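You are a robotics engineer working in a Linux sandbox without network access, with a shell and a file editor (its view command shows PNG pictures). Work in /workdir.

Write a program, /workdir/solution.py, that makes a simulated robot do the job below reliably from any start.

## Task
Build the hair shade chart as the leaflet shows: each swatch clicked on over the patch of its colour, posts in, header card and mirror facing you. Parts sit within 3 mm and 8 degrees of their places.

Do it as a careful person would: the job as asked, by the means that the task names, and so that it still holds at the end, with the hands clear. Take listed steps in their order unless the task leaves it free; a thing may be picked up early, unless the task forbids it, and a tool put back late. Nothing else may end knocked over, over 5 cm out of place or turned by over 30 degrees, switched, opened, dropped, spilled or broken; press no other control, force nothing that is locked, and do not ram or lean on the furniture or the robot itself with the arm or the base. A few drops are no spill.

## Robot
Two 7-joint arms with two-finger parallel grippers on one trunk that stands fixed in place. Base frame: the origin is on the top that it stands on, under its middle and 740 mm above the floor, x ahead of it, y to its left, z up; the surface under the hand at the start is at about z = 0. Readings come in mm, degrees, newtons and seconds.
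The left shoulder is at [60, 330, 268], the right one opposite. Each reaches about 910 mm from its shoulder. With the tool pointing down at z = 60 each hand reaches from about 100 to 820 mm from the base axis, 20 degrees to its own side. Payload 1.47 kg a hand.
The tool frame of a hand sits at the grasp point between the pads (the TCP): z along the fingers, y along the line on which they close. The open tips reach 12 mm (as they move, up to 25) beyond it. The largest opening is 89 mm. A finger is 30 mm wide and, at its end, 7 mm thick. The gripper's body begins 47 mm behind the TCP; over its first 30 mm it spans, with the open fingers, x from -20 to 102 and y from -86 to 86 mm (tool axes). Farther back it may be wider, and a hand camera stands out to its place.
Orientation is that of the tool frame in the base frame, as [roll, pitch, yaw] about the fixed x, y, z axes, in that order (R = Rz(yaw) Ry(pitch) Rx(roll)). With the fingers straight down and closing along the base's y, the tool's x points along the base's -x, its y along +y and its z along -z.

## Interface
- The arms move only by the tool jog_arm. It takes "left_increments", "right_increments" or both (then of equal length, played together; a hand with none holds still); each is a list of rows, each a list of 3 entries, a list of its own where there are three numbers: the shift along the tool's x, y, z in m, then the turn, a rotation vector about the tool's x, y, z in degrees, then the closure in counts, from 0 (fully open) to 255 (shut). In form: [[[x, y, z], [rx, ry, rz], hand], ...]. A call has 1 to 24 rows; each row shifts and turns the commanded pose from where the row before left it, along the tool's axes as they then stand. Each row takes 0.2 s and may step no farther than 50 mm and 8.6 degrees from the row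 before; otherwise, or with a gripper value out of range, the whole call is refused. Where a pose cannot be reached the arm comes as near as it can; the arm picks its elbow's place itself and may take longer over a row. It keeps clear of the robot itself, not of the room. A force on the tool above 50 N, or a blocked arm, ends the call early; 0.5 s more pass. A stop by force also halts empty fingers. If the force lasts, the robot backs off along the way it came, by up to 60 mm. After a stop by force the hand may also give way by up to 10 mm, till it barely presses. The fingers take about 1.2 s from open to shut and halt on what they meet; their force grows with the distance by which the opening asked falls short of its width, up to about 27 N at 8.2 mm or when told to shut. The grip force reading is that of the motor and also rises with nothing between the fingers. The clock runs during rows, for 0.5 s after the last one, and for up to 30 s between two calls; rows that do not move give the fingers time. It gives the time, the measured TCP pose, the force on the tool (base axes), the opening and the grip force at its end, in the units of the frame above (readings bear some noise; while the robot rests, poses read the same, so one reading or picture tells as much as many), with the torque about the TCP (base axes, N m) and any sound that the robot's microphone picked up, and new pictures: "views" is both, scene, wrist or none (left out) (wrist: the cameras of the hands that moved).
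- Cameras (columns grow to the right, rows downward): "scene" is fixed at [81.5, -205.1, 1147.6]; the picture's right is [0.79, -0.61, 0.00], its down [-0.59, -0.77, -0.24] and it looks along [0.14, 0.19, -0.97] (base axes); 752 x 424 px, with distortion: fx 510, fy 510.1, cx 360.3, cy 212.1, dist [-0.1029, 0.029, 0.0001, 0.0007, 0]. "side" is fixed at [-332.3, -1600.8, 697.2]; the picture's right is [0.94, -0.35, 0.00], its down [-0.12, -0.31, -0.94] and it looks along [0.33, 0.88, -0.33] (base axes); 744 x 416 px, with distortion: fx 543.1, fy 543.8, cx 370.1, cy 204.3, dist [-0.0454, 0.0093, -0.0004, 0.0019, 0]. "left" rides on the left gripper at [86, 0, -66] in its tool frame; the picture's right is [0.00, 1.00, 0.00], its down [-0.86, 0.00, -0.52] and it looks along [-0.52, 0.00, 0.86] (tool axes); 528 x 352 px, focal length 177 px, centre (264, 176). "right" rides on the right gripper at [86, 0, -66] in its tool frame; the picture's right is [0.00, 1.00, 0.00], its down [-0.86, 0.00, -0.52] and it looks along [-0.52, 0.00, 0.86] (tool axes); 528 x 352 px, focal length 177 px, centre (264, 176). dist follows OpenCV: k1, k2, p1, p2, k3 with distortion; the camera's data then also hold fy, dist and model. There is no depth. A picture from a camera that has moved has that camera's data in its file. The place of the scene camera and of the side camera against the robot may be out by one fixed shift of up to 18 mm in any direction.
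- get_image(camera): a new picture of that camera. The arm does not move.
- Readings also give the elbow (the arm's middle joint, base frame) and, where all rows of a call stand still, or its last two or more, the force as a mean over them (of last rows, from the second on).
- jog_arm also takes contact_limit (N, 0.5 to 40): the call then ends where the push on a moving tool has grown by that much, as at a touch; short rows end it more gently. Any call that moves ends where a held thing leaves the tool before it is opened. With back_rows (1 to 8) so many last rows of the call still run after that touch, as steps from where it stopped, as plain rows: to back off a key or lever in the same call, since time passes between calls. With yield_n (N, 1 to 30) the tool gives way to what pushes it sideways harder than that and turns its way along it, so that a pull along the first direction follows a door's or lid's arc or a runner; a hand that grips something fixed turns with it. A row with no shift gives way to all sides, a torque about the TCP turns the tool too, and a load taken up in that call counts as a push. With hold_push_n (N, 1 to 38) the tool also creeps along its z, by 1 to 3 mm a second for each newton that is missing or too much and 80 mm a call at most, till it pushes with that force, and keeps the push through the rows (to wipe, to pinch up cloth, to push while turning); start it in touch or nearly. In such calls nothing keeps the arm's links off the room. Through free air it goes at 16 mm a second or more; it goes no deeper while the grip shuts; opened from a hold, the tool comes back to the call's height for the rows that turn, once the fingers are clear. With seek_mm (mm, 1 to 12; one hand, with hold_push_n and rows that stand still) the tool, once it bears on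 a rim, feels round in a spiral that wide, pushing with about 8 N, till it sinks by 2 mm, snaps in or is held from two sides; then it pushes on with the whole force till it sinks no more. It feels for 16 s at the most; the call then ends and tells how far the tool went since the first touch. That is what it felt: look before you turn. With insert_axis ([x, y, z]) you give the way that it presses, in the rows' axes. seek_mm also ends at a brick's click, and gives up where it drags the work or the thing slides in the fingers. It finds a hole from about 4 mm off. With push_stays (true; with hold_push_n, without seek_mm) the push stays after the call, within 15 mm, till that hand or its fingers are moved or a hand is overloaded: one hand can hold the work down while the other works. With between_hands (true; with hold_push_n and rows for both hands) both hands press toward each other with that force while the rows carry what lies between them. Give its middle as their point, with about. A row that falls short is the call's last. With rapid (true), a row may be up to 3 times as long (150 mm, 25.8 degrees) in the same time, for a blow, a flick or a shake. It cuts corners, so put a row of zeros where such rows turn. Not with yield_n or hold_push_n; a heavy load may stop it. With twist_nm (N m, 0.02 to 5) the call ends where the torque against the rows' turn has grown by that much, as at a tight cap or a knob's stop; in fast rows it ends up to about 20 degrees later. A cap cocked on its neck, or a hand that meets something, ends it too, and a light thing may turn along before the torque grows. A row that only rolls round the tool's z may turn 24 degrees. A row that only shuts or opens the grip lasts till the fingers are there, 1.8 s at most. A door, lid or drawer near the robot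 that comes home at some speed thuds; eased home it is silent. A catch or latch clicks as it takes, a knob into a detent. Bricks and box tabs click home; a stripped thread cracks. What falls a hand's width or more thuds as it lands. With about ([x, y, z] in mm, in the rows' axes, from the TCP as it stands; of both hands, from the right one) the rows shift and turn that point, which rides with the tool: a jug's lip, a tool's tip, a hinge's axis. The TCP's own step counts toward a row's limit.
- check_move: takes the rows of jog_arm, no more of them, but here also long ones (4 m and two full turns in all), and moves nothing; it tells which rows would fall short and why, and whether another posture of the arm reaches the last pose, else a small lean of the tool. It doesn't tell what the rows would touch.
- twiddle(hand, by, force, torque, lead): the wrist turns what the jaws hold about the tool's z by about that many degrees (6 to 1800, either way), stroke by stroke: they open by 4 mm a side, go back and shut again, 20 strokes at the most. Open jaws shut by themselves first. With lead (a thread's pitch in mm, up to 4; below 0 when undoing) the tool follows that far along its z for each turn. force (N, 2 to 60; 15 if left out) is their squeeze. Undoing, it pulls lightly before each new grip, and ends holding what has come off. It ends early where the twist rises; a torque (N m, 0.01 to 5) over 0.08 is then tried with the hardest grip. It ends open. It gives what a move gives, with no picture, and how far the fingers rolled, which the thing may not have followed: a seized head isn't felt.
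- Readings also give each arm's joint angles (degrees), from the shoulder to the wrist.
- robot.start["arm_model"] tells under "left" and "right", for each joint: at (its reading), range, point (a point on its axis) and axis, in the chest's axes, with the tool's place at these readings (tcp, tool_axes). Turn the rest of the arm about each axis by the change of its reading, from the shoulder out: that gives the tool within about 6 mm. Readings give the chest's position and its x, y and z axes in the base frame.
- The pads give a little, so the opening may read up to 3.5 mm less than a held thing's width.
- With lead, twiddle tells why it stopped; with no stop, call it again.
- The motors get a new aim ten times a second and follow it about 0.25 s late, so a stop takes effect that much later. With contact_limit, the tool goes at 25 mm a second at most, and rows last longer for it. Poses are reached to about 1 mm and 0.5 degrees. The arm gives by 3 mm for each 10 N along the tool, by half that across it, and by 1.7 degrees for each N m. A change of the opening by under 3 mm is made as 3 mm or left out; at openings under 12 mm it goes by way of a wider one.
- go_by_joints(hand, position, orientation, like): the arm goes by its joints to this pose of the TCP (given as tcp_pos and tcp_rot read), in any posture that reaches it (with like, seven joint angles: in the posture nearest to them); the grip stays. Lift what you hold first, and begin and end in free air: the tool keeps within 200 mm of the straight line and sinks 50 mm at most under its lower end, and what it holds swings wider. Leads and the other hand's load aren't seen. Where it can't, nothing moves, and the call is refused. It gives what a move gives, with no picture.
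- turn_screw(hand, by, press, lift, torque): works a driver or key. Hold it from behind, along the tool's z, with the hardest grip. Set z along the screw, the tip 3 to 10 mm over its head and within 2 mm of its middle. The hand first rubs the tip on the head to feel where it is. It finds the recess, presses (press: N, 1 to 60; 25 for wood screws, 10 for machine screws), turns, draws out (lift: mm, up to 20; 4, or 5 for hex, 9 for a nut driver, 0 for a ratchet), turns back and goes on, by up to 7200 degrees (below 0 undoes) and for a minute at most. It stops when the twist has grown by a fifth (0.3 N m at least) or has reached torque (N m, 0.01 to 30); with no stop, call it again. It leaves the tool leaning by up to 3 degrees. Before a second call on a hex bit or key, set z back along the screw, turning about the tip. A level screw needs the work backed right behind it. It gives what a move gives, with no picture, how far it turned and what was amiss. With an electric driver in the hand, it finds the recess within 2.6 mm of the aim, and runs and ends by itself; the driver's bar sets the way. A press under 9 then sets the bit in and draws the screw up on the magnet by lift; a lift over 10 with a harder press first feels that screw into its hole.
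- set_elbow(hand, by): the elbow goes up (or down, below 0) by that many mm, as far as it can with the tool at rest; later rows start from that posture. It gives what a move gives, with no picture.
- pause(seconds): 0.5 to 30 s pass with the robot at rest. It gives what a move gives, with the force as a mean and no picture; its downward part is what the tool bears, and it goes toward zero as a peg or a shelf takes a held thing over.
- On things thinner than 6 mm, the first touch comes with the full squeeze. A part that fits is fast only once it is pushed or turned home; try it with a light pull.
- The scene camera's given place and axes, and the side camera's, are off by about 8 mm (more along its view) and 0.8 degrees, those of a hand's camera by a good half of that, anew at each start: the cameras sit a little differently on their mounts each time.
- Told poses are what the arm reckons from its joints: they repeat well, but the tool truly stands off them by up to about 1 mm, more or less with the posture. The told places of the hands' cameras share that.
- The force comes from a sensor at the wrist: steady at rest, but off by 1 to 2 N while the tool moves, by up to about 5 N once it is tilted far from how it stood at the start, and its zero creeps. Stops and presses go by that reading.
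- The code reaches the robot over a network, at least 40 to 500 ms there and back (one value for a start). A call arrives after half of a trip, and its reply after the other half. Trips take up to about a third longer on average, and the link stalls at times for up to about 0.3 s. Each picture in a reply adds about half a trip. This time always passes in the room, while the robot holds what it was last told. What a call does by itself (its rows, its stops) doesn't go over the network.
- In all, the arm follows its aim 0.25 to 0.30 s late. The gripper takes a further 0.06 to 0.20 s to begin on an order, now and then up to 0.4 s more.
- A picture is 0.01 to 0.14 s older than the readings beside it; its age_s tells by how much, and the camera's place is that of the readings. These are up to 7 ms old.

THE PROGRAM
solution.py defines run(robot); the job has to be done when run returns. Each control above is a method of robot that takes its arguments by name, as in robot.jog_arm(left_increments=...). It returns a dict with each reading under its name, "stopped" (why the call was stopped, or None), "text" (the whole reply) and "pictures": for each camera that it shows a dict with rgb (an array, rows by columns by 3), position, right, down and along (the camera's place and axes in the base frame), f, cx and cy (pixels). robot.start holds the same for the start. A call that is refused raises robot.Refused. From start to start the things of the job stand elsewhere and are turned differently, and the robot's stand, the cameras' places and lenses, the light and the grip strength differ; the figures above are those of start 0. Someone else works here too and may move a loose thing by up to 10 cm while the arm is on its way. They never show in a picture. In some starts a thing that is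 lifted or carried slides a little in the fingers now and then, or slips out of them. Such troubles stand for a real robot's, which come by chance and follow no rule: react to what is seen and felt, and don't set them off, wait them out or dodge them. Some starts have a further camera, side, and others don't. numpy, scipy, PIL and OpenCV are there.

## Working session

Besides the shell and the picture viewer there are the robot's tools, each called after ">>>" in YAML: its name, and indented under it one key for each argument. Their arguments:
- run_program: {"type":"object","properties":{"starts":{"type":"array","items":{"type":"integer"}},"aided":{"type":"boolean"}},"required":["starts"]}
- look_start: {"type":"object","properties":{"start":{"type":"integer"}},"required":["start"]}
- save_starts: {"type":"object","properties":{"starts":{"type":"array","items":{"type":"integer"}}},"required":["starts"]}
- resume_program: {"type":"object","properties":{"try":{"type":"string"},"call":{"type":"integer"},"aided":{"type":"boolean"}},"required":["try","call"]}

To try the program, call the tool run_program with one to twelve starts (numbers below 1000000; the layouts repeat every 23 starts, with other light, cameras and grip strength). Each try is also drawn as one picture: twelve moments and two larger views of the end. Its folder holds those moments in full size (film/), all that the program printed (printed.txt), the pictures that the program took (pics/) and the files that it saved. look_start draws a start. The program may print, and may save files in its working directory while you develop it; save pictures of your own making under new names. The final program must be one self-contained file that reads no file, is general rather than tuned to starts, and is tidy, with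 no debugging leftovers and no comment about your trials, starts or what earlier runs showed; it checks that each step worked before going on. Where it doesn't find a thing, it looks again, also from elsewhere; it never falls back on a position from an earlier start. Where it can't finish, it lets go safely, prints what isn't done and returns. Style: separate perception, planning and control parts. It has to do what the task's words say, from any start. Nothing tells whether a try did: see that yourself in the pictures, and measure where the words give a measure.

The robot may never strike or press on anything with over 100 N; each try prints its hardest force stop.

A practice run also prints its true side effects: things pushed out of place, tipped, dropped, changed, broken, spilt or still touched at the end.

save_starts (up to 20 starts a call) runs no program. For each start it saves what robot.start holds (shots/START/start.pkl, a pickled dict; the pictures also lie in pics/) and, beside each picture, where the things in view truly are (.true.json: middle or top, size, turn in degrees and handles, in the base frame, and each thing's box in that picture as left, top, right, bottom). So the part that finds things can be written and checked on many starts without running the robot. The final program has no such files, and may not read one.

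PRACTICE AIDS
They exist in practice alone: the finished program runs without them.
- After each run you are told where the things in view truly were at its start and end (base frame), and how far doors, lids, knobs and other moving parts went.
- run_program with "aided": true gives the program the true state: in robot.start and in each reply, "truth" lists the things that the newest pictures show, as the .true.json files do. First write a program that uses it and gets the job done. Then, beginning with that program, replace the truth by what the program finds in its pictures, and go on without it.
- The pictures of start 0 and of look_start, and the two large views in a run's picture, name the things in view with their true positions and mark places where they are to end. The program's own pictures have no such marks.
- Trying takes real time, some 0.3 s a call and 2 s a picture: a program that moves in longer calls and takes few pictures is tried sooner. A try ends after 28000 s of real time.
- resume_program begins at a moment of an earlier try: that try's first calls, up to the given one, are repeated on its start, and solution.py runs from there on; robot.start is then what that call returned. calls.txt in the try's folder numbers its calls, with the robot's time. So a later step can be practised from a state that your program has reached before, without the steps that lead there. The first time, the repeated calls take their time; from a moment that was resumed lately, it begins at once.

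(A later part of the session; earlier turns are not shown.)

```bash
cd /workdir && cat src/f_planner.py src/g_grips.py
```

```text
def way_through(postures):
    return np.concatenate([np.linspace(*ends, 4) for ends in zip(postures, postures[1:])])


class Planner:
    """Finds postures and ways that keep the arms clear of the room and of each other."""

    MARGIN, AMPLE = 12.0, 24.0  # what a hand or its load keeps free in passing: at the least, and where it can

    def __init__(self, world, arms):
        self.world, self.arms, self.chance = world, arms, np.random.default_rng(0)
        self.trunk = np.concatenate([MAST] + [np.add(ARM_BASE, [*arm.foot, 0]) for arm in arms])

    def other(self, arm):
        return self.arms[arm is self.arms[0]]

    def trunk_gap(self, points):
        return (cdist(points, self.trunk[:, :3]) - self.trunk[:, 3]).min(1)

    def clearance(self, arm, postures, opening, load=None, touched=(), alone=False):
        """The least free distance in each posture.

        The fingers and the load may come near the touched things, if any, and then
        near the table too, and the load near the trunk.  When alone, the other arm
        counts as parked away.
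        """
        centres, radii, links = arm.body(postures, opening, load)
        fine = (links == 8) | (radii < 6)
        radii = radii + np.where(links < 7, 10, np.where(fine, 0, 3))
        moving, inner, outer = links >= 3, links <= 2, links >= 5
        gaps = [self.world.gap(centres[:, chosen].reshape(-1, 3), ignore, not ignore).reshape(len(postures), -1) - radii[chosen]
                for chosen, ignore in ((fine, touched), (moving & ~fine, ()))]
        other = self.other(arm)
        fixed = np.r_[self.trunk, other.spheres_now(0, 1), other.spheres_now(2, 0 if alone else 8) + [0, 0, 0, 15]]
        to_fixed = (cdist(centres[:, moving].reshape(-1, 3), fixed[:, :3]) - fixed[:, 3]).min(1)
        gaps.append(to_fixed.reshape(len(postures), -1) - radii[moving] - np.where(links[moving] == 8, -15 * bool(touched), 6))
        to_own = np.linalg.norm(centres[:, outer, None] - centres[:, None, inner], axis=-1) - radii[inner]
        gaps.append(to_own.min(2) - radii[outer] + 8)
        return np.concatenate(gaps, 1).min(1)

    def free_postures(self, arm, poses):
        """For each pose of the open hand the plainest posture in free air, and which poses have one."""
        found, done = np.zeros((len(poses), 7)), np.zeros(len(poses), bool)
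        near = np.linalg.norm(poses[:, :3, 3] - 150 * poses[:, :3, 2] - arm.points[1], axis=1) < 800
        for elbow in ELBOWS:
            left = np.flatnonzero(near & ~done)
            postures, good = arm.solve(poses[left], arm.seeds(poses[left], elbow))
            if good.any():
                good[good] = self.clearance(arm, postures[good], OPEN, alone=True) > self.MARGIN
            found[left[good]], done[left[good]] = postures[good], True
        return found, done

    @staticmethod
    def travel(first, second):
        return np.linalg.norm((first - second) * [1, 1, 0.7, 0.7, 0.4, 0.4, 0.3], axis=-1)

    def passable(self, arm, first, second, margin):
        """Whether the straight way by the joints is clear; near its ends it need only get no tighter."""
        postures = np.linspace(first, second, int(self.travel(first, second)) + 3)
        clear = self.clearance(arm, postures, arm.opening, arm.load)
        gone = np.r_[0, np.linalg.norm(np.diff(arm.tool(postures)[:, :3, 3], axis=0), axis=1).cumsum()]
        needed = np.minimum(margin, np.minimum(clear[0] + 0.1 * gone, clear[-1] + 0.1 * (gone[-1] - gone)))
        return (clear > needed - 2).all()

    def route(self, arm, goal):
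        """Postures that lead the arm to a goal, each within an easy step of the last; None if there are none."""
        if self.clearance(arm, goal[None], arm.opening, arm.load)[0] < -6:
            return None
        ends = np.array([arm.posture, goal])
        offsets = [(0, 0, rise) for rise in (50, 110, 200, 300)] + [(x, y, 60) for x, y in circle(60, 6)]
        beside, good = arm.solve(np.array([shift(*offset) @ tool for offset in offsets for tool in arm.tool(ends)]),
                                 np.tile(ends, (len(offsets), 1)))
        folded = [np.r_[turned, shape, ends[:, 6].mean()] for turned in np.linspace(*ends[:, 0], 3) for shape in FOLDS]
        stops = np.r_[beside[good], folded]
        scattered = self.chance.normal(stops[self.chance.integers(len(stops), size=80)], (30, 20, 25, 20, 20, 20, 20))
        way = (self.shortest_way(arm, ends, stops, self.AMPLE) or self.shortest_way(arm, ends, stops, self.MARGIN)
               or self.shortest_way(arm, ends, np.r_[stops, scattered[arm.slack(scattered) > 12]], self.MARGIN))
        return way and [posture for step in zip(way, way[1:]) for posture in self.split(arm, *step)]

    def shortest_way(self, arm, ends, stops, margin):
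        """A list of postures from one end to the other by way of some of the stops; None if none is found."""
        stops = np.r_[ends, stops[self.clearance(arm, stops, arm.opening, arm.load) > margin]]
        costs, tried = self.travel(stops[:, None], stops) + 20, set()
        while len(tried) < 200:
            lengths, before = dijkstra(costs, indices=0, return_predecessors=True)
            if np.isinf(lengths[1]):
                break
            way = [1]
            while way[0]:
                way.insert(0, before[way[0]])
            for step in zip(way, way[1:]):
                if step not in tried:
                    tried.add(step)
                    if not self.passable(arm, *stops[list(step)], margin):
                        costs[step] = costs[step[::-1]] = np.inf
                        break
            else:
                return list(stops[way])
        return None

    def split(self, arm, first, second):
        """Halve a step until the tool stays near its straight line."""
        path = arm.tool(np.linspace(first, second, 9))[:, :3, 3]
        bulge = np.linalg.norm(path - np.linspace(path[0], path[-1], 9), axis=1).max()
        if bulge < 130 and path[:, 2].min() > path[[0, -1], 2].min() - 30:
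            return [second]
        middle = (first + second) / 2
        return self.split(arm, first, middle) + self.split(arm, middle, second)

    def room(self, arm, postures, others):
        """How far the spheres of the other arm, in each of its postures, stay from an arm in all of its own."""
        centres, radii, _ = arm.body(np.asarray(postures), OPEN, arm.load)
        other_centres, other_radii, links = self.other(arm).body(np.asarray(others), OPEN)
        big, other_big = radii > 6, (links >= 2) & (other_radii > 6)
        gaps = cdist(other_centres[:, other_big].reshape(-1, 3), centres[:, big].reshape(-1, 3)) - np.tile(radii[big], len(postures))
        return gaps.min(1).reshape(len(others), -1) - other_radii[other_big]

    def parkings(self, arm):
        """Postures in which an arm can wait, held high."""
        parkings = np.array([np.r_[turned, shape, 0] for turned in range(-150, 91, 20) for shape in FOLDS])
        return parkings[self.clearance(arm, parkings, OPEN, arm.load, alone=True) > self.MARGIN]

    def best_parkings(self, idle, postures):
        """Parkings that leave the other arm room in some postures and on its way through them, the best one first."""
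        arm, parkings = self.other(idle), self.parkings(idle)
        at_work = self.room(arm, postures, parkings).min(1).clip(max=60)
        on_way = self.room(arm, way_through([arm.posture, *postures]), parkings).clip(max=220)
        crowding = 30 * np.log(np.exp(-on_way / 30).mean(1))
        return parkings[np.argsort(0.2 * self.travel(parkings, idle.posture) + crowding - 5 * at_work)]

    def viewpoints(self, cameras, arms):
        """The postures that bring the camera of one of the arms to some of these poses."""
        options = []
        for arm in arms:
            postures, good = self.free_postures(arm, cameras @ inverse(CAMERA_MOUNT))
            options += [Viewpoint(arm, posture, camera) for posture, camera in zip(postures[good], cameras[good])]
        return options

    def high_viewpoints(self):
        """Views down on the table from above everything that stands on it."""
        places = grid(np.arange(-100, 800, 150), np.arange(-750, 751, 150))
        return self.viewpoints(np.array([flat(x, y, yaw) @ shift(z=420) @ GAZE for x, y in places[self.world.inside(places) > 60]
                                         for yaw in range(0, 360, 60)]), self.arms)

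    def viewpoints_on(self, points, arms, distances, slants):
        """Views from all round that show most of some points, a little above the picture's middle."""
        cameras = [shift(*points.mean(0)) @ turn(z=yaw) @ turn(y=-slant) @ shift(z=distance) @ GAZE
                   for yaw, distance, slant in grid(range(0, 360, 30), distances, slants)]
        return [view for view in self.viewpoints(np.array(cameras), arms) if self.in_sight(view, points).mean() > 0.7]

    def in_sight(self, view, points):
        """Which points a viewpoint will show, clear of the fingers, the robot's body and the large things."""
        seen = carry(inverse(view.camera), points)
        across, down = seen[:, :2].T / np.maximum(seen[:, 2], 1)
        centres, radii, links = view.arm.body(view.posture[None], OPEN)
        spheres = np.r_[np.c_[centres[0], radii][links < 7], self.other(view.arm).spheres_now(0, 1), MAST]
        eye = view.camera[:3, 3]
        framed = (np.abs(across) < 1.4) & (down > -0.92) & (down < 0.12)
        return framed & ~blocked(eye, unit(points - eye), spheres) & ~self.world.hides(eye, points)


# ---- gripping and carrying parts --------------------------------------------

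class Grip:
    """A pinch on a part: at the origin of a frame, along its y, with the hand leaning about that line."""

    def __init__(self, frame, width, lean, cost, play=15):
        self.tool = frame @ turn(y=lean) @ DOWN @ shift(z=10 - finger_tip(width))
        self.width, self.cost = width, cost + (lean / 12) ** 2
        self.skew = np.eye(4)  # how the part may turn as the fingers close on it
        self.tolerance = 2.5  # how far from the width they may come to rest
        self.opening, self.release = (width + play, max(width + 8, 16)) if width else (0, 0)

    def hover(self, pose, rise=None):
        """The tool backed away from the part; by default until it is above all small things."""
        tool = pose @ self.tool
        tip = carry(tool, (0, 0, finger_tip(self.width)))
        way_out = unit([0, 0, 1] - tool[2, 1] * tool[:3, 1])  # upwards along the pads
        return shift(*way_out * (max(60, (122 - tip[2]) / way_out[2]) if rise is None else rise)) @ tool


def grips(frame, width, leans, cost=0.0, play=15):
    """Pinches with the camera on either side."""
    return [Grip(frame @ turn(z=yaw), width, lean, cost, play) for yaw in (0, 180) for lean in leans]


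def lowest_corner(lean):
    """Where the leaning fingers reach lowest, in the frame of their grip."""
    return carry(turn(y=lean), (15 * np.sign(lean), 0, -10))


def swatch_grips(leans, cost=0.0, play=15):
    """The head is held by its sides, with the fingertips just above its underside."""
    return [grip for lean in leans for grip in grips(shift(z=3 - lowest_corner(lean)[2]) @ turn(z=90), 26, [lean], cost, play)]


def post_grips(yaw, width, cost):
    """The column is held by the middle of the fingers or, where room is scarce, by their leading halves."""
    frame = shift(z=72) @ turn(z=yaw)
    return grips(frame, width, LEANS, cost) + [Grip(frame @ turn(z=side) @ shift(9 * np.sign(lean), 0, 8), width, lean, cost + 5, 10)
                                               for side in (0, 180) for lean in LEANS[1:]]


def touches(spot, cost):
    """The tips of the shut fingers on the origin of a frame."""
    return [Grip(spot @ turn(z=yaw) @ shift(*-lowest_corner(lean)), 0, lean, cost)
            for lean in LEANS[:7] for yaw in range(0, 360, 45)]


LEANS = (0, 15, -15, 28, -28, 40, -40, 52)
GRIPS = {
    SWATCH: swatch_grips(LEANS) + swatch_grips(LEANS[:5], cost=8, play=8),
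    POST: post_grips(0, 16, cost=0) + post_grips(90, 20, cost=1),
    MIRROR: grips(shift(*DISC[:3, 3]) @ turn(z=90), 58, LEANS) + grips(DISC @ shift(z=10), 8, LEANS, cost=6, play=24),
    CARD: [grip for along in (0, -40, 40) for grip in grips(shift(along, 0, 66), 5, LEANS[:5], abs(along) / 5, play=27)]}
PRESSES = touches(shift(z=18), 0)  # on a swatch's head
DRAGS = PRESSES + touches(shift(0, -32, 14), 14)  # on its head or on its hair
FEET = [(x, y, 6, 9) for x, y in grid((-8, 8), (-8, 8))]
FILLINGS = {SWATCH: beads((0, 0, 9), (0, -50, 9), 15),
            POST: np.r_[beads((0, 0, 30), (0, 0, 96), 13), FEET],
            MIRROR: np.r_[[(*DISC[:3, 3], 30), (0, 0, 28, 12)], FEET],
            CARD: np.concatenate([beads((-102, 0, z), (102, 0, z), 8) for z in (6, 42, 79)])}
LIFTS = {SWATCH: 52, POST: 52, MIRROR: 52, CARD: 105}  # how high above its place a part is carried


# Where a fallen part can be pinched: a frame with the fingers closing along y, the width, and spots (x, z) of the faces.
HEAD_SIDE, HEAD_TOP = [grid(np.linspace(-12, 12, 9), np.linspace(-high, high, 9)) for high in (8, 12)]
COLUMN = grid((-6, 0, 6), np.linspace(-10, 10, 5))
PINCHES = {SWATCH: ((shift(z=9) @ turn(z=90), 26, HEAD_SIDE), (shift(z=9), 26, HEAD_SIDE), (shift(z=9) @ turn(x=90), 18, HEAD_TOP)),
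           POST: [(shift(z=z) @ turn(z=yaw), width, COLUMN) for z in (76, 36) for yaw, width in ((0, 16), (90, 20))],
           MIRROR: ((DISC @ turn(z=90), 58, grid(np.linspace(-3, 3, 5), (-3, 0, 3))),
                    (shift(z=6) @ turn(z=90), 29.6, grid(np.linspace(-14, 14, 9), (-5, 0, 5))))}
OVERHANGS = {MIRROR: 58}  # the width that the fingers have to rise past when they leave a part
# The tilts at which a fallen part is let go, the best first.  A swatch that lies on its side or upside down is first
# stood on its head's end, and a mirror on its face is first laid on its back.  Some tilts leave it to settle by itself.
RIGHTINGS = {SWATCH: ([np.eye(4), turn(x=-35)], [turn(x=-98), turn(x=-90) @ turn(z=10), turn(x=-90) @ turn(z=-10)]),
             POST: ([np.eye(4)],), MIRROR: ([np.eye(4)], [turn(x=-125)])}


def load_of(solid, held):
    """Spheres in the tool frame that fill a part which sits in the hand with a pose."""
    return np.c_[carry(held, FILLINGS[solid][:, :3]), FILLINGS[solid][:, 3]]


@dataclass
class Reach:
    """How a hand comes down on a part and lifts it."""
    cost: float
    postures: np.ndarray  # from hovering (first) by the grip to the lifted part (last)


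@dataclass
class Transfer:
    cost: float
    arm: Arm
    grip: Grip
    goal: np.ndarray
    pick: Reach
    place: Reach


class Errand:
    """Plans how a part gets to its goal: directly, or by way of a stop where it is gripped anew."""

    EASY = 18.0  # a transfer that costs no more is taken as it is
    RISKY = 75.0  # one that costs more is a last resort

    def __init__(self, planner, part, failed=()):
        self.planner, self.world, self.part, self.failed = planner, planner.world, part, list(failed)
        self.reaches = {}
        self.parkings = {arm: planner.parkings(planner.other(arm)) for arm in planner.arms}

    def reach(self, arm, grip, pose, opening):
        key = arm, grip, pose.tobytes(), opening
        if key not in self.reaches:
            self.reaches[key] = self.find_reach(arm, grip, pose, opening)
        return self.reaches[key]

    def find_reach(self, arm, grip, pose, opening):
        part, board = self.part, self.world.board
        top, bottom = grip.hover(pose), grip.hover(pose, 0)
        tools = np.array([shift(*share * (top - bottom)[:3, 3]) @ bottom for share in (1, 0.7, 0.45, 0.2, 0)]
                         + [shift(z=share * LIFTS[part.solid]) @ bottom for share in (0.5, 1)])
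        edges = carry(pose, part.solid.samples[::2, :3])
        touched = [part, board] if edges[:, 2].min() > SOCKET_FLOOR - 2 else [part]
        holders = touched + [thing for thing in self.world.things if thing.gap(edges).min() < 4]
        load, best = load_of(part.solid, inverse(grip.tool)) if grip.width else None, None
        for elbow in ELBOWS:
            if best and best.cost <= abs(elbow) / 12:
                break
            postures, good = arm.solve(tools, arm.seeds(tools, elbow))
            if good.all() and np.ptp(postures, axis=0).max() < 60:
                clear = min(self.planner.clearance(arm, postures[:5], opening, None, touched, alone=True).min(),
                            self.planner.clearance(arm, postures[5:], grip.width, load, holders, alone=True).min() + 5,
                            self.planner.room(arm, postures[::2], self.parkings[arm]).min(1).max() - 30)
                cost = abs(elbow) / 12 + 2 * max(0, 9 - clear) + 0.5 * max(0, 25 - arm.slack(postures).min())
                if clear > 1 and (not best or cost < best.cost):
                    best = Reach(cost, postures)
        return best

    def direct(self, start, goals, choices, limit=np.inf):
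        """The cheapest transfer from a pose to one of some goals; None if there is none within a cost."""
        options = [(grip.cost + 6 * self.failed.count((arm, grip)) + np.linalg.norm(start[:3, 3] - arm.foot) / 400, arm, grip)
                   for arm in self.planner.arms for grip in choices]
        best = None
        for cost, arm, grip in sorted(options, key=lambda option: option[0]):
            pick = cost < limit and self.reach(arm, grip, start @ grip.skew, grip.opening)
            for goal in goals if pick and cost + pick.cost < limit else ():
                place = self.reach(arm, grip, goal, grip.release)
                total = cost + pick.cost + place.cost if place else np.inf
                if total < limit:
                    best, limit = Transfer(total, arm, grip, goal, pick, place), total
        return best

    def room_around(self, places, level=0):
        """The free distance around places on the table or on the board, the part itself aside."""
        points = np.c_[places[:, :2], np.full(len(places), level + 9)]
        return np.minimum(self.world.room(points, level, self.part), self.planner.trunk_gap(points))

    def free_stops(self, tilt=np.eye(4)):
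        """Poses of the part with room all round, those near it and near the board first."""
        places = grid(*[np.arange(low, high, 30) for low, high in zip(self.world.outline.min(0), self.world.outline.max(0))])
        room = np.minimum(self.room_around(places), cdist(places, [arm.foot[:2] for arm in self.planner.arms]).min(1) - 150)
        away = cdist(places, [self.part.pose[:2, 3], self.world.board.pose[:2, 3]]).sum(1)
        spots = []
        for index in np.argsort(away - 8 * np.minimum(room, 90)):
            if room[index] > 55 and all(np.linalg.norm(places[index] - spot) > 90 for spot in spots):
                spots.append(places[index])
        return [flat(*spot, heading(self.part.pose) + yaw) @ resting(self.part.solid, tilt)
                for spot in spots[:8] for yaw in (0, 45, -45, 90, -90, 135, -135, 180)]

    def drag_stops(self):
        """Poses to which the part can be dragged in a straight line, the roomiest first."""
        part, stops = self.part, []
        level = BOARD_TOP if part.corners[:, 2].min() > 12 else 0
        outline, middle = carry(part.pose, part.solid.samples[::5, :3])[:, :2], carry(part.pose, part.solid.middle)[:2]
        room = self.room_around(outline, level).min()
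        for step in np.concatenate([circle(length, 16) for length in (15, 30, 55, 80)]):
            rooms = [self.room_around(outline + share * step, level).min() for share in np.linspace(0.2, 1, 5)]
            borne = not level or self.world.board.gap(np.r_[middle + step, BOARD_TOP / 2]) < -8
            if borne and min(rooms) > min(room - (3 if part.fallen else 0.5), 8):
                luck = self.planner.chance.exponential(6 * len(self.failed[1:]))
                stops.append((np.linalg.norm(step) / 5 - rooms[-1] + luck, shift(*step) @ part.pose))
        return [stop for _, stop in sorted(stops, key=itemgetter(0))]

    def detour(self, best, stops, choices, goals=None):
        """A much cheaper transfer than the best so far, to a stop from where the part is easy to take to its goals, or just to take."""
        limit = best.cost - 5 if best else np.inf
        for stop in stops:
            if limit < self.EASY:
                break
            first = self.direct(self.part.pose, [stop], choices, limit)
            if first and self.direct(stop, goals or [stop], GRIPS[self.part.solid], self.EASY - 4):
                best, limit = first, first.cost - 5
        return best

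    def best_pinch(self, start, end, frame, width, face, lean, play):
        """The grip with a lean that covers most of a face, with the hand clear at the start and at the end; else None."""
        options = [Grip(frame @ turn(y=lean) @ shift(aside, 0, back) @ turn(y=-lean), width, lean, (15 - play) / 2, play)
                   for aside, back in grid((0, -6, 6, -12, 12, -16, 16), np.arange(-2, 25, 1.5))]
        tools = np.array([grip.tool for grip in options])
        on_pads = (face - tools[:, None, :3, 3]) @ tools[:, :3, :3] - [0, 0, finger_tip(width) - 16]
        covered = (np.abs(on_pads[..., ::2]) < (14, 15)).all(2).mean(1)
        hand = np.r_[hand_spheres(width + 2), hand_spheres(width + play)]
        needed = hand[:, 3] + np.where(hand[:, 3] < 6, 2, 5)
        for index in np.argsort(-covered, kind='stable')[:np.count_nonzero(covered > 0.06)]:
            centres = carry(tools[index], hand[:, :3])
            first, last = carry(start, centres), carry(end, centres)
            if ((np.minimum(first[:, 2], last[:, 2]) > needed).all() and (self.part.solid.gap(centres) > hand[:, 3] - 0.5).all()
                    and (np.minimum(self.world.gap(first, [self.part]), self.planner.trunk_gap(first) - 9) > needed).all()):
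                options[index].cost += 20 * (1 - covered[index]) + 2 / covered[index] - 2
                return options[index]
        return None

    def pinches(self, start, end, frame, width, spots, plays):
        """Grips on one pair of faces that can take the part from one pose to another."""
        face, found = carry(frame, np.insert(spots, 1, 0, axis=1)), []
        for pinch in (frame, frame @ turn(z=180)):
            first, last = (np.degrees(np.arctan2(*(pose @ pinch)[2, [0, 2]])) for pose in (start, end))
            for lean, play in grid((0, -15, 15, -25, 25, -33, 33, -45, 45, -56, 56), plays):
                last_lean = (first + lean - last + 180) % 360 - 180
                grip = abs(last_lean) < 86 and self.best_pinch(start, end, pinch @ turn(y=first), width, face, lean, play)
                if grip:
                    grip.cost += (last_lean / 16) ** 2 + self.planner.chance.exponential(3 * len(self.failed[1:]))
                    grip.release = max(grip.release, OVERHANGS.get(self.part.solid, 0) + 8)
                    found.append(grip)
        return found

    def turning_grips(self, start, tilt):
        """Grips that can take the part from a pose and set it on the table with a tilt.

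        Where the faces to be pinched stand askew, the fingers may also close level.  They
        then turn the part, or hold it by its edges, so that it rights itself when let go.
        """
        end, found = resting(self.part.solid, tilt), []
        for frame, width, spots in PINCHES[self.part.solid]:
            upwards = (start @ frame)[2, :3]
            if abs(upwards[1]) < 0.65 and abs((end @ frame)[2, 1]) < 0.01:
                found += self.pinches(start, end, frame, width, spots, (15, 8))
                roll = np.degrees(np.arcsin(upwards[1]))
                skew = frame @ turn(*roll * unit(np.cross(upwards, (0, 1, 0)))) @ inverse(frame)
                for grip in self.pinches(start @ skew, end, frame, width, spots, [15]) if abs(roll) > 8 else ():
                    grip.skew, grip.cost, grip.tolerance = skew, grip.cost + abs(roll) / 8, 2.5 + abs(roll) / 5
                    grip.release += 7
                    found.append(grip)
        return sorted(found, key=lambda grip: grip.cost)[:12]

    def righting(self, start):
        """A transfer that leaves a fallen part on the table, upright or nearer to it; None if there is none."""
        best = None
        for tilts in RIGHTINGS[self.part.solid]:
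            for tilt in tilts:
                limit = best.cost if best else np.inf
                best = self.direct(start, self.free_stops(tilt), self.turning_grips(start, tilt), limit) or best
            if best and best.cost < self.RISKY:
                break
        return best

    def can_take(self, pose, tilt):
        return any(self.reach(arm, grip, pose @ grip.skew, grip.opening)
                   for grip in self.turning_grips(pose, tilt) for arm in self.planner.arms)

    def shifting(self, tilt):
        """A transfer that takes a fallen part as it lies to where it can be righted; None if there is none."""
        choices = self.turning_grips(self.part.pose, tilt)
        for stop in self.free_stops(tilt):
            first = self.direct(self.part.pose, [stop], choices)
            if first and self.righting(stop):
                return first
        return None

    def freeing(self, tilt):
        """A drag that takes a fallen part to where the fingers fit round it; None if there is none."""
        start, solid = self.part.pose, self.part.solid
        above = shift(z=100) @ shift(*(start @ PINCHES[solid][0][0])[:3, 3])
        depth = solid.entry((inverse(start) @ above)[:3, 3], -start[2, :3])
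        choices = touches(inverse(start) @ above @ shift(z=-depth), 0)
        for stop in self.drag_stops():
            first = self.direct(start, [stop], choices)
            if first and self.can_take(stop, tilt):
                return first
        return None

    def recovery(self):
        """The next transfer of a fallen part; None if there is none."""
        start = self.part.pose
        tilt = max(LYING[self.part.solid], key=lambda tilt: tilt[2, :3] @ start[2, :3])
        return self.righting(start) or (self.shifting if self.can_take(start, tilt) else self.freeing)(tilt)

    def plan(self, goals):
        """The next transfer of the part; None if it cannot be brought to any of the goals."""
        solid, start = self.part.solid, self.part.pose
        if self.part.fitted:
            return self.direct(start, [start], PRESSES)
        if solid is CARD:
            return self.direct(start, goals, GRIPS[CARD])
        if self.part.fallen:
            return self.recovery()
        best = self.detour(self.direct(start, goals, GRIPS[solid]), self.free_stops(), GRIPS[solid], goals)
        if not best or best.cost > self.EASY + 5:
            best = self.detour(best, self.free_stops(), self.turning_grips(start, np.eye(4)), goals)
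        return self.detour(best, self.drag_stops(), DRAGS) if solid is SWATCH else best
```

```bash
cd /workdir && cat src/h_control.py src/i_lookout.py
```

```text
# =============================================================================
# Control
# =============================================================================


class Trouble(Exception):
    """A step did not work out; what it was after may be tried again."""


class Hand:
    """Moves one arm and reads its sensors."""

    WIDTHS, COUNTS = (0, 4.8, 15.6, 26.4, 36.4, 54.4, 71.6, OPEN), (255, 240, 210, 180, 150, 100, 50, 0)

    def __init__(self, rig, arm):
        self.rig, self.arm, self.side = rig, arm, arm.side
        self.closure = 0
        self.camera_error = np.eye(4)
        self.aim = self.pose  # the pose that the arm was last told

    def reading(self, name):
        return np.array(self.rig.reply[f'{self.side}_{name}'], float)

    @property
    def pose(self):
        pose = shift(*self.reading('tcp_pos'))
        pose[:3, :3] = Rotation.from_euler('xyz', self.reading('tcp_rot'), degrees=True).as_matrix()
        return pose

    def go_by_joints(self, posture):
        """Go straight by the joints; tells whether the robot took the call."""
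        goal = self.arm.tool(posture[None])[0]
        angles = Rotation.from_matrix(goal[:3, :3]).as_euler('xyz', degrees=True)
        try:
            stopped = self.rig.call('go_by_joints', hand=self.side, position=goal[:3, 3].tolist(),
                                    orientation=angles.tolist(), like=posture.tolist())['stopped']
        except self.rig.robot.Refused:
            return False
        self.aim = self.pose if stopped else goal
        if stopped:
            raise Trouble(f'the {self.side} arm was stopped on its way')
        return True

    def go(self, posture):
        """Go to a posture.  Where the robot refuses, go part of the way, and the rest by rows; turn back if they fall short."""
        for share in (0.5, 0.5, None):
            if self.go_by_joints(posture):
                return
            if share:
                self.go_by_joints(self.arm.posture + share * (posture - self.arm.posture))
        start = self.aim
        steps = int(np.abs(posture - self.arm.posture).sum() / 3) + 2
        if not self.follow(self.arm.tool(np.linspace(self.arm.posture, posture, steps)[1:])):
            self.feel(start)
            raise Trouble(f'the {self.side} arm cannot get to where it should')

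    def jog(self, steps, **options):
        """Play rows of jog_arm, each given as a shift and a rotation vector."""
        rows = [[(step[:3] / 1000).tolist(), step[3:].tolist(), self.closure] for step in steps]
        return self.rig.call('jog_arm', **{f'{self.side}_increments': rows}, **options)

    def follow(self, poses, **options):
        """Go through poses that lie close together; tells whether the hand got to the last without being stopped."""
        steps = [untwist(inverse(before) @ after) for before, after in zip([self.aim, *poses], poses)]
        arrived = all(not self.jog(steps[first:first + 24], **options)['stopped'] for first in range(0, len(steps), 24))
        arrived = arrived and not any('out of reach' in key for key in self.rig.reply) and apart(self.pose, poses[-1])[0] < 5
        self.aim = poses[-1] if arrived else self.pose
        return arrived

    def feel(self, goal, stride=30.0, **options):
        """Go straight towards a pose; tells whether the hand got there."""
        step = untwist(inverse(self.aim) @ goal)
        count = int(max(np.linalg.norm(step[:3]) / stride, np.linalg.norm(step[3:]) / 6)) + 1
        return self.follow([self.aim @ twist(step * (done + 1) / count) for done in range(count)], **options)

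    def move(self, goal, stride=30.0, **options):
        if not self.feel(goal, stride, **options):
            raise Trouble(f'the {self.side} hand was stopped')

    def push(self, force, steps, **options):
        """Play rows while pushing straight down, then aim at where the hand has come to; gives the last upward force."""
        reply = self.jog(steps, hold_push_n=force, insert_axis=(-self.aim[2, :3]).tolist(), **options)
        reached, self.aim = self.reading('force')[2], self.pose
        if not reply['stopped']:
            self.go_by_joints(self.arm.posture)
        return reached

    def press(self, force, **options):
        return self.push(force, np.zeros((8, 6)), **options)

    def set_opening(self, width):
        closure = int(np.interp(width, self.WIDTHS, self.COUNTS))
        if closure != self.closure:
            self.closure = closure
            self.jog(np.zeros((1, 6)))

    def picture(self):
        shot = self.rig.robot.get_image(camera=self.side)['pictures'][self.side]
        return self.rig.picture(shot, self)


class Rig:
    """The robot: both hands, and the planner that keeps them clear."""

    def __init__(self, robot, world):
        self.robot, self.reply = robot, robot.start
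        self.sounds = ''  # what has been heard since this was last cleared
        arms = [Arm(side, robot.start) for side in ('left', 'right')]
        self.hands = {arm: Hand(self, arm) for arm in arms}
        self.planner = Planner(world, arms)
        self.take(robot.start)

    def take(self, reply):
        self.reply, self.sounds = reply, self.sounds + str(reply.get('heard', ''))
        for arm, hand in self.hands.items():
            arm.posture, arm.opening = hand.reading('joint angles'), float(hand.reading('gripper_width'))
        return reply

    def call(self, name, **arguments):
        return self.take(getattr(self.robot, name)(**arguments))

    def picture(self, shot, hand=None):
        """Make a picture from a shot of a hand's camera, or of a fixed one."""
        spheres = [arm.spheres_now(0, 6 if other is hand else 7) for arm, other in self.hands.items()]
        pieces = [carry(other.pose, corners) for arm, other in self.hands.items() for corners in hand_pieces(arm.opening)]
        return Picture(shot, hand and hand.side, np.concatenate([MAST, *spheres]), pieces,
                       hand.camera_error if hand else np.eye(4))

    def overview(self):
        return self.picture(self.robot.get_image(camera='scene')['pictures']['scene'])

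    def travel(self, arm, posture):
        """Bring an arm to a posture by a clear way; tells whether there was one."""
        route = self.planner.route(arm, posture)
        for stop in route or ():
            self.hands[arm].go(stop)
        return route is not None

    def park(self, idle, postures):
        """Take an arm out of the way of the other one's postures."""
        for parking in self.planner.best_parkings(idle, postures)[:4]:
            if self.planner.travel(parking, idle.posture) < 8 or self.travel(idle, parking):
                return

    def bring(self, arm, *postures, room=60):
        """Bring an arm to the first of some postures, with room around all of them."""
        idle = self.planner.other(arm)
        rooms = self.planner.room(arm, [arm.posture], [idle.posture]).min(), room + 5
        if any(self.planner.room(arm, way, [idle.posture]).min() < needed
               for way, needed in ((postures, room), (way_through([arm.posture, postures[0]]), min(rooms) - 5))):
            if rooms[0] < 90:
                self.park(arm, [idle.posture])
            self.park(idle, postures)
        if not self.travel(arm, postures[0]):
            self.park(arm, [idle.posture])
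            self.park(idle, postures)
            if not self.travel(arm, postures[0]):
                raise Trouble(f'there is no clear way for the {arm.side} arm')


class Lookout:
    """Moves the hands' cameras about and keeps the world up to date."""

    def __init__(self, rig, world):
        self.rig, self.planner, self.world = rig, rig.planner, world
        self.missing = []  # parts that were sought in vain
        self.overview = rig.picture(rig.robot.start['pictures']['scene'])  # shows the leaflet where the world has it

    def rise(self):
        """Take the hands straight up, and keep them above everything on the table."""
        self.world.floor = self.world.TALLEST
        for hand in self.rig.hands.values():
            hand.feel(shift(z=max(0, self.world.floor + 40 - hand.pose[2, 3])) @ hand.pose)

    def visit(self, view):
        """A picture from a viewpoint; None if it cannot be reached."""
        hand = self.rig.hands[view.arm]
        try:
            hand.set_opening(OPEN)
            self.rig.bring(view.arm, view.posture, room=120)
        except Trouble:
            return None
        return hand.picture()

    def scan(self, spots=None):
        """Pictures from on high until each spot, by default of the whole table, has been seen from two places."""
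        if spots is None:
            spots = grid(np.arange(-150, 900, 35), np.arange(-850, 851, 35), [0])
            spots = spots[cdist(spots, [arm.foot for arm in self.planner.arms]).min(1) < 780]

        def near(eye):
            return np.linalg.norm(spots[:, :2] - eye[:2], axis=1) < 430

        def gain(view):
            seen = sum((shown * (1 + (np.linalg.norm(eye - view.camera[:3, 3]) < 140)) for eye, shown in covered), 0)
            return (sights[view] * wanted * np.maximum(2 - seen, 0)).sum() - self.planner.travel(view.posture, view.arm.posture) / 20

        sights = {view: self.planner.in_sight(view, spots) & near(view.camera[:3, 3]) for view in self.planner.high_viewpoints()}
        pictures, covered = [], []
        while sights and len(pictures) < 14:
            wanted = self.world.inside(spots) > 10
            view = max(sights, key=gain)
            if gain(view) < 15:
                break
            del sights[view]
            picture = self.visit(view)
            if picture:
                self.world.widen(picture)
                pictures.append(picture)
                covered.append((picture.eye, picture.shows(picture.project(spots)) & near(picture.eye)))
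        return pictures

    def look_at(self, points, count, arms=None, distances=(230, 300), slants=(15, 35), front=None):
        """Pictures of some points from directions that differ as much as they can; from their front, if they have one."""
        def merit(view):
            novelty = min([apart(view.camera, picture.pose)[1] for picture in pictures] + [120])
            return novelty - self.planner.travel(view.posture, view.arm.posture) / 4 - view.camera[2, 3] / 10

        views, pictures = self.planner.viewpoints_on(points, arms or self.planner.arms, distances, slants), []
        views = [view for view in views if front is None or unit(view.camera[:3, 3] - points.mean(0)) @ front > 0.35] or views
        for _ in range(count + 3):
            if views and len(pictures) < count:
                view = max(views, key=merit)
                views.remove(view)
                pictures += filter(None, [self.visit(view)])
        return pictures

    def calibrate(self, pictures):
        """Find how each camera sits on its hand, and correct the pictures and the board's pose."""
        board, steps = self.world.board, []
        for hand in self.rig.hands.values():
            own = [picture for picture in pictures if picture.side == hand.side]
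            error, pose, met = calibrate(board.pose, own)
            if met > 0.7:
                hand.camera_error = error
                steps.append(untwist(inverse(board.pose) @ pose))
                for picture in own:
                    picture.mount(error)
        if steps:
            board.pose = board.pose @ twist(np.mean(steps, 0))

    def find_furniture(self, pictures):
        """Start the world anew with the board, the leaflet, and the rack with the card."""
        world = self.world
        pose = find_board(world, pictures)
        if pose is None:
            raise Trouble('the board was not found')
        world.board = Thing('board', BOARD, pose)
        world.things = [world.board]
        self.calibrate(pictures)
        for name, solid in (('leaflet', LEAFLET), ('rack', RACK)):
            pose = find_large(world, pictures, solid)
            if pose is None:
                raise Trouble(f'the {name} was not found')
            world.things.append(Thing(name, solid, pose))
        world.leaflet, world.rack = world.things[1:]
        pose = find_racked_card(world, pictures)
        if pose is None:
            raise Trouble('the header card was not found')
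        world.things.append(Thing('header card', CARD, pose))

    def survey(self):
        """Find everything on the table; gives the pictures that were taken."""
        world, start = self.world, self.rig.robot.start['pictures']
        pictures = [self.rig.picture(start[hand.side], hand) for hand in self.rig.hands.values()]
        for picture in pictures + [self.overview]:
            world.widen(picture)
        self.rise()
        for attempts_left in (2, 1, 0):
            pictures += self.scan()
            try:
                self.find_furniture(pictures)
            except Trouble:
                if attempts_left:
                    continue
                raise
            parts = find_parts(world, pictures)
            if len(parts) == sum(PART_COUNTS.values()):
                break
        world.things += parts
        world.things += find_clutter(world, pictures)
        world.floor = 0
        spots = carry(world.board.pose, [(*patch, BOARD_TOP) for patch in PATCHES + POST_SOCKETS])
        for arm in self.planner.arms:
            pictures += self.look_at(spots, 3, [arm])
        self.calibrate(pictures)
        for part in parts:
            part.pose = refine(part.solid, part.pose, pictures, reaches=FINE, others=world.besides(part))[0]
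            part.colour = colour_of(part.solid, part.pose, pictures)
        return pictures

    def look_around(self, place, reach, distances):
        """Three pictures of the table around a place."""
        pictures = self.look_at(place * [1, 1, 0] + grid((-reach, 0, reach), (-reach, 0, reach), [10]), 3, distances=distances)
        for picture in pictures:
            register(self.world, picture)
        return pictures

    def locate(self, part, lost):
        """Seek a part around its last place, then everywhere; gives its pose, or None, and the pictures.

        A faint find counts where the part was before, or if both searches make it.
        Other parts whose places turn out to be empty are added to the lost ones.
        """
        world, guess, faint = self.world, replace(part), []
        for around in (carry(part.pose, part.solid.middle), None):
            pictures = self.scan() if around is None else self.look_around(around, 90, (280, 350))
            for closer in (False, True):
                lost += world.missed_in(pictures)
                world.things = world.besides(*lost)
                guess.pose, met = find_stray(world, pictures, guess, around)
                needed = 0.6 if alike(guess.pose, part.pose, 4, 8) else 0.68 if closer else 0.8
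                if met > needed and (closer or not guess.fallen):
                    return guess.pose, pictures
                if not closer:
                    around = carry(guess.pose, part.solid.middle)
                    pictures = self.look_around(around, 40, (190, 240)) + pictures[:3]
            faint += [guess.pose] * bool(met > 0.5)
        return guess.pose if len(faint) == 2 and alike(*faint, 4, 8) else None, pictures

    def locate_card(self):
        """Seek the card in its rack and at the posts; gives its pose, or None, and the pictures."""
        world = self.world
        for slot, find in ((world.rack.pose @ CARD_SLOT, find_racked_card), (world.board.pose @ CARD_SEAT, find_dropped_card)):
            pictures = self.look_at(carry(slot, CARD.corners), 3, distances=(300, 380), slants=(35, 50), front=-slot[:3, 1])
            for picture in pictures:
                register(world, picture)
            pose = find(world, pictures)
            if pose is not None:
                break
        return pose, pictures

    def leaflet_moved(self):
        return sameness(self.world.leaflet, self.overview, self.rig.overview()) < 0.3

    def locate_leaflet(self):
        world, leaflet = self.world, self.world.leaflet
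        self.rise()
        world.things.remove(leaflet)
        pose = find_large(world, self.scan(), LEAFLET)
        leaflet.pose = leaflet.pose if pose is None else pose
        world.things.append(leaflet)
        world.floor, self.overview = 0, self.rig.overview()

    def search(self, lost):
        """Find loose parts again; those that are not found are dropped from the world."""
        world, lost = self.world, list(lost)
        world.things, world.floor = world.besides(*lost), POST_HEIGHT + 25
        while lost:
            part = lost[0]
            pose, pictures = self.locate_card() if part.solid is CARD else self.locate(part, lost)
            if pose is not None and part.solid is SWATCH and pose[2, 2] > 0.8:
                colour = colour_of(SWATCH, pose, pictures)
                part = min((other for other in lost + self.missing if other.solid is SWATCH),
                           key=lambda other: np.linalg.norm((other.colour - colour) * [0.3, 1, 1]))
            lost, self.missing = ([other for other in parts if other is not part] for parts in (lost, self.missing))
            part.pose, part.seen, part.fitted = part.pose if pose is None else pose, pose, False
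            (self.missing if pose is None else world.things).append(part)
        world.floor = 0

    def confirm(self, part, picture):
        """Check in a close picture that a part and its neighbours are still where they were, else find them."""
        world, pose = self.world, part.pose
        lost = world.missed_in([picture])
        if part.solid is CARD:
            pose = refine(CARD, pose, [picture], (2, 1, 0, 2, 0, 0.5), FINE, pose, world.besides(part))[0]
        elif picture.shows(picture.project(part.corners)).mean() > 0.6:
            turns = (0, 90) if part.solid is POST and not part.fallen else (0,)
            others = world.before(part, [picture]) if part.fallen else world.besides(part)
            pose, met = best_turn(part.solid, pose, [picture], turns, others=others)
            lost += [part] * bool(met < (0.4 if part.fallen else 0.55) and part not in lost)
        if lost:
            self.search(lost)
            return False
        part.pose, planned = pose, part.pose
        return alike(pose, planned, 6, 8)

    def inspect(self, parts):
        """Look at fitted parts from several sides, and find again those that do not sit in their places."""
        pictures = self.look_at(np.concatenate([part.corners for part in parts]), 3, distances=(300, 380))
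        for picture in pictures:
            register(self.world, picture)
        self.search([part for part in parts if not sits(self.world, part, pictures)])
```

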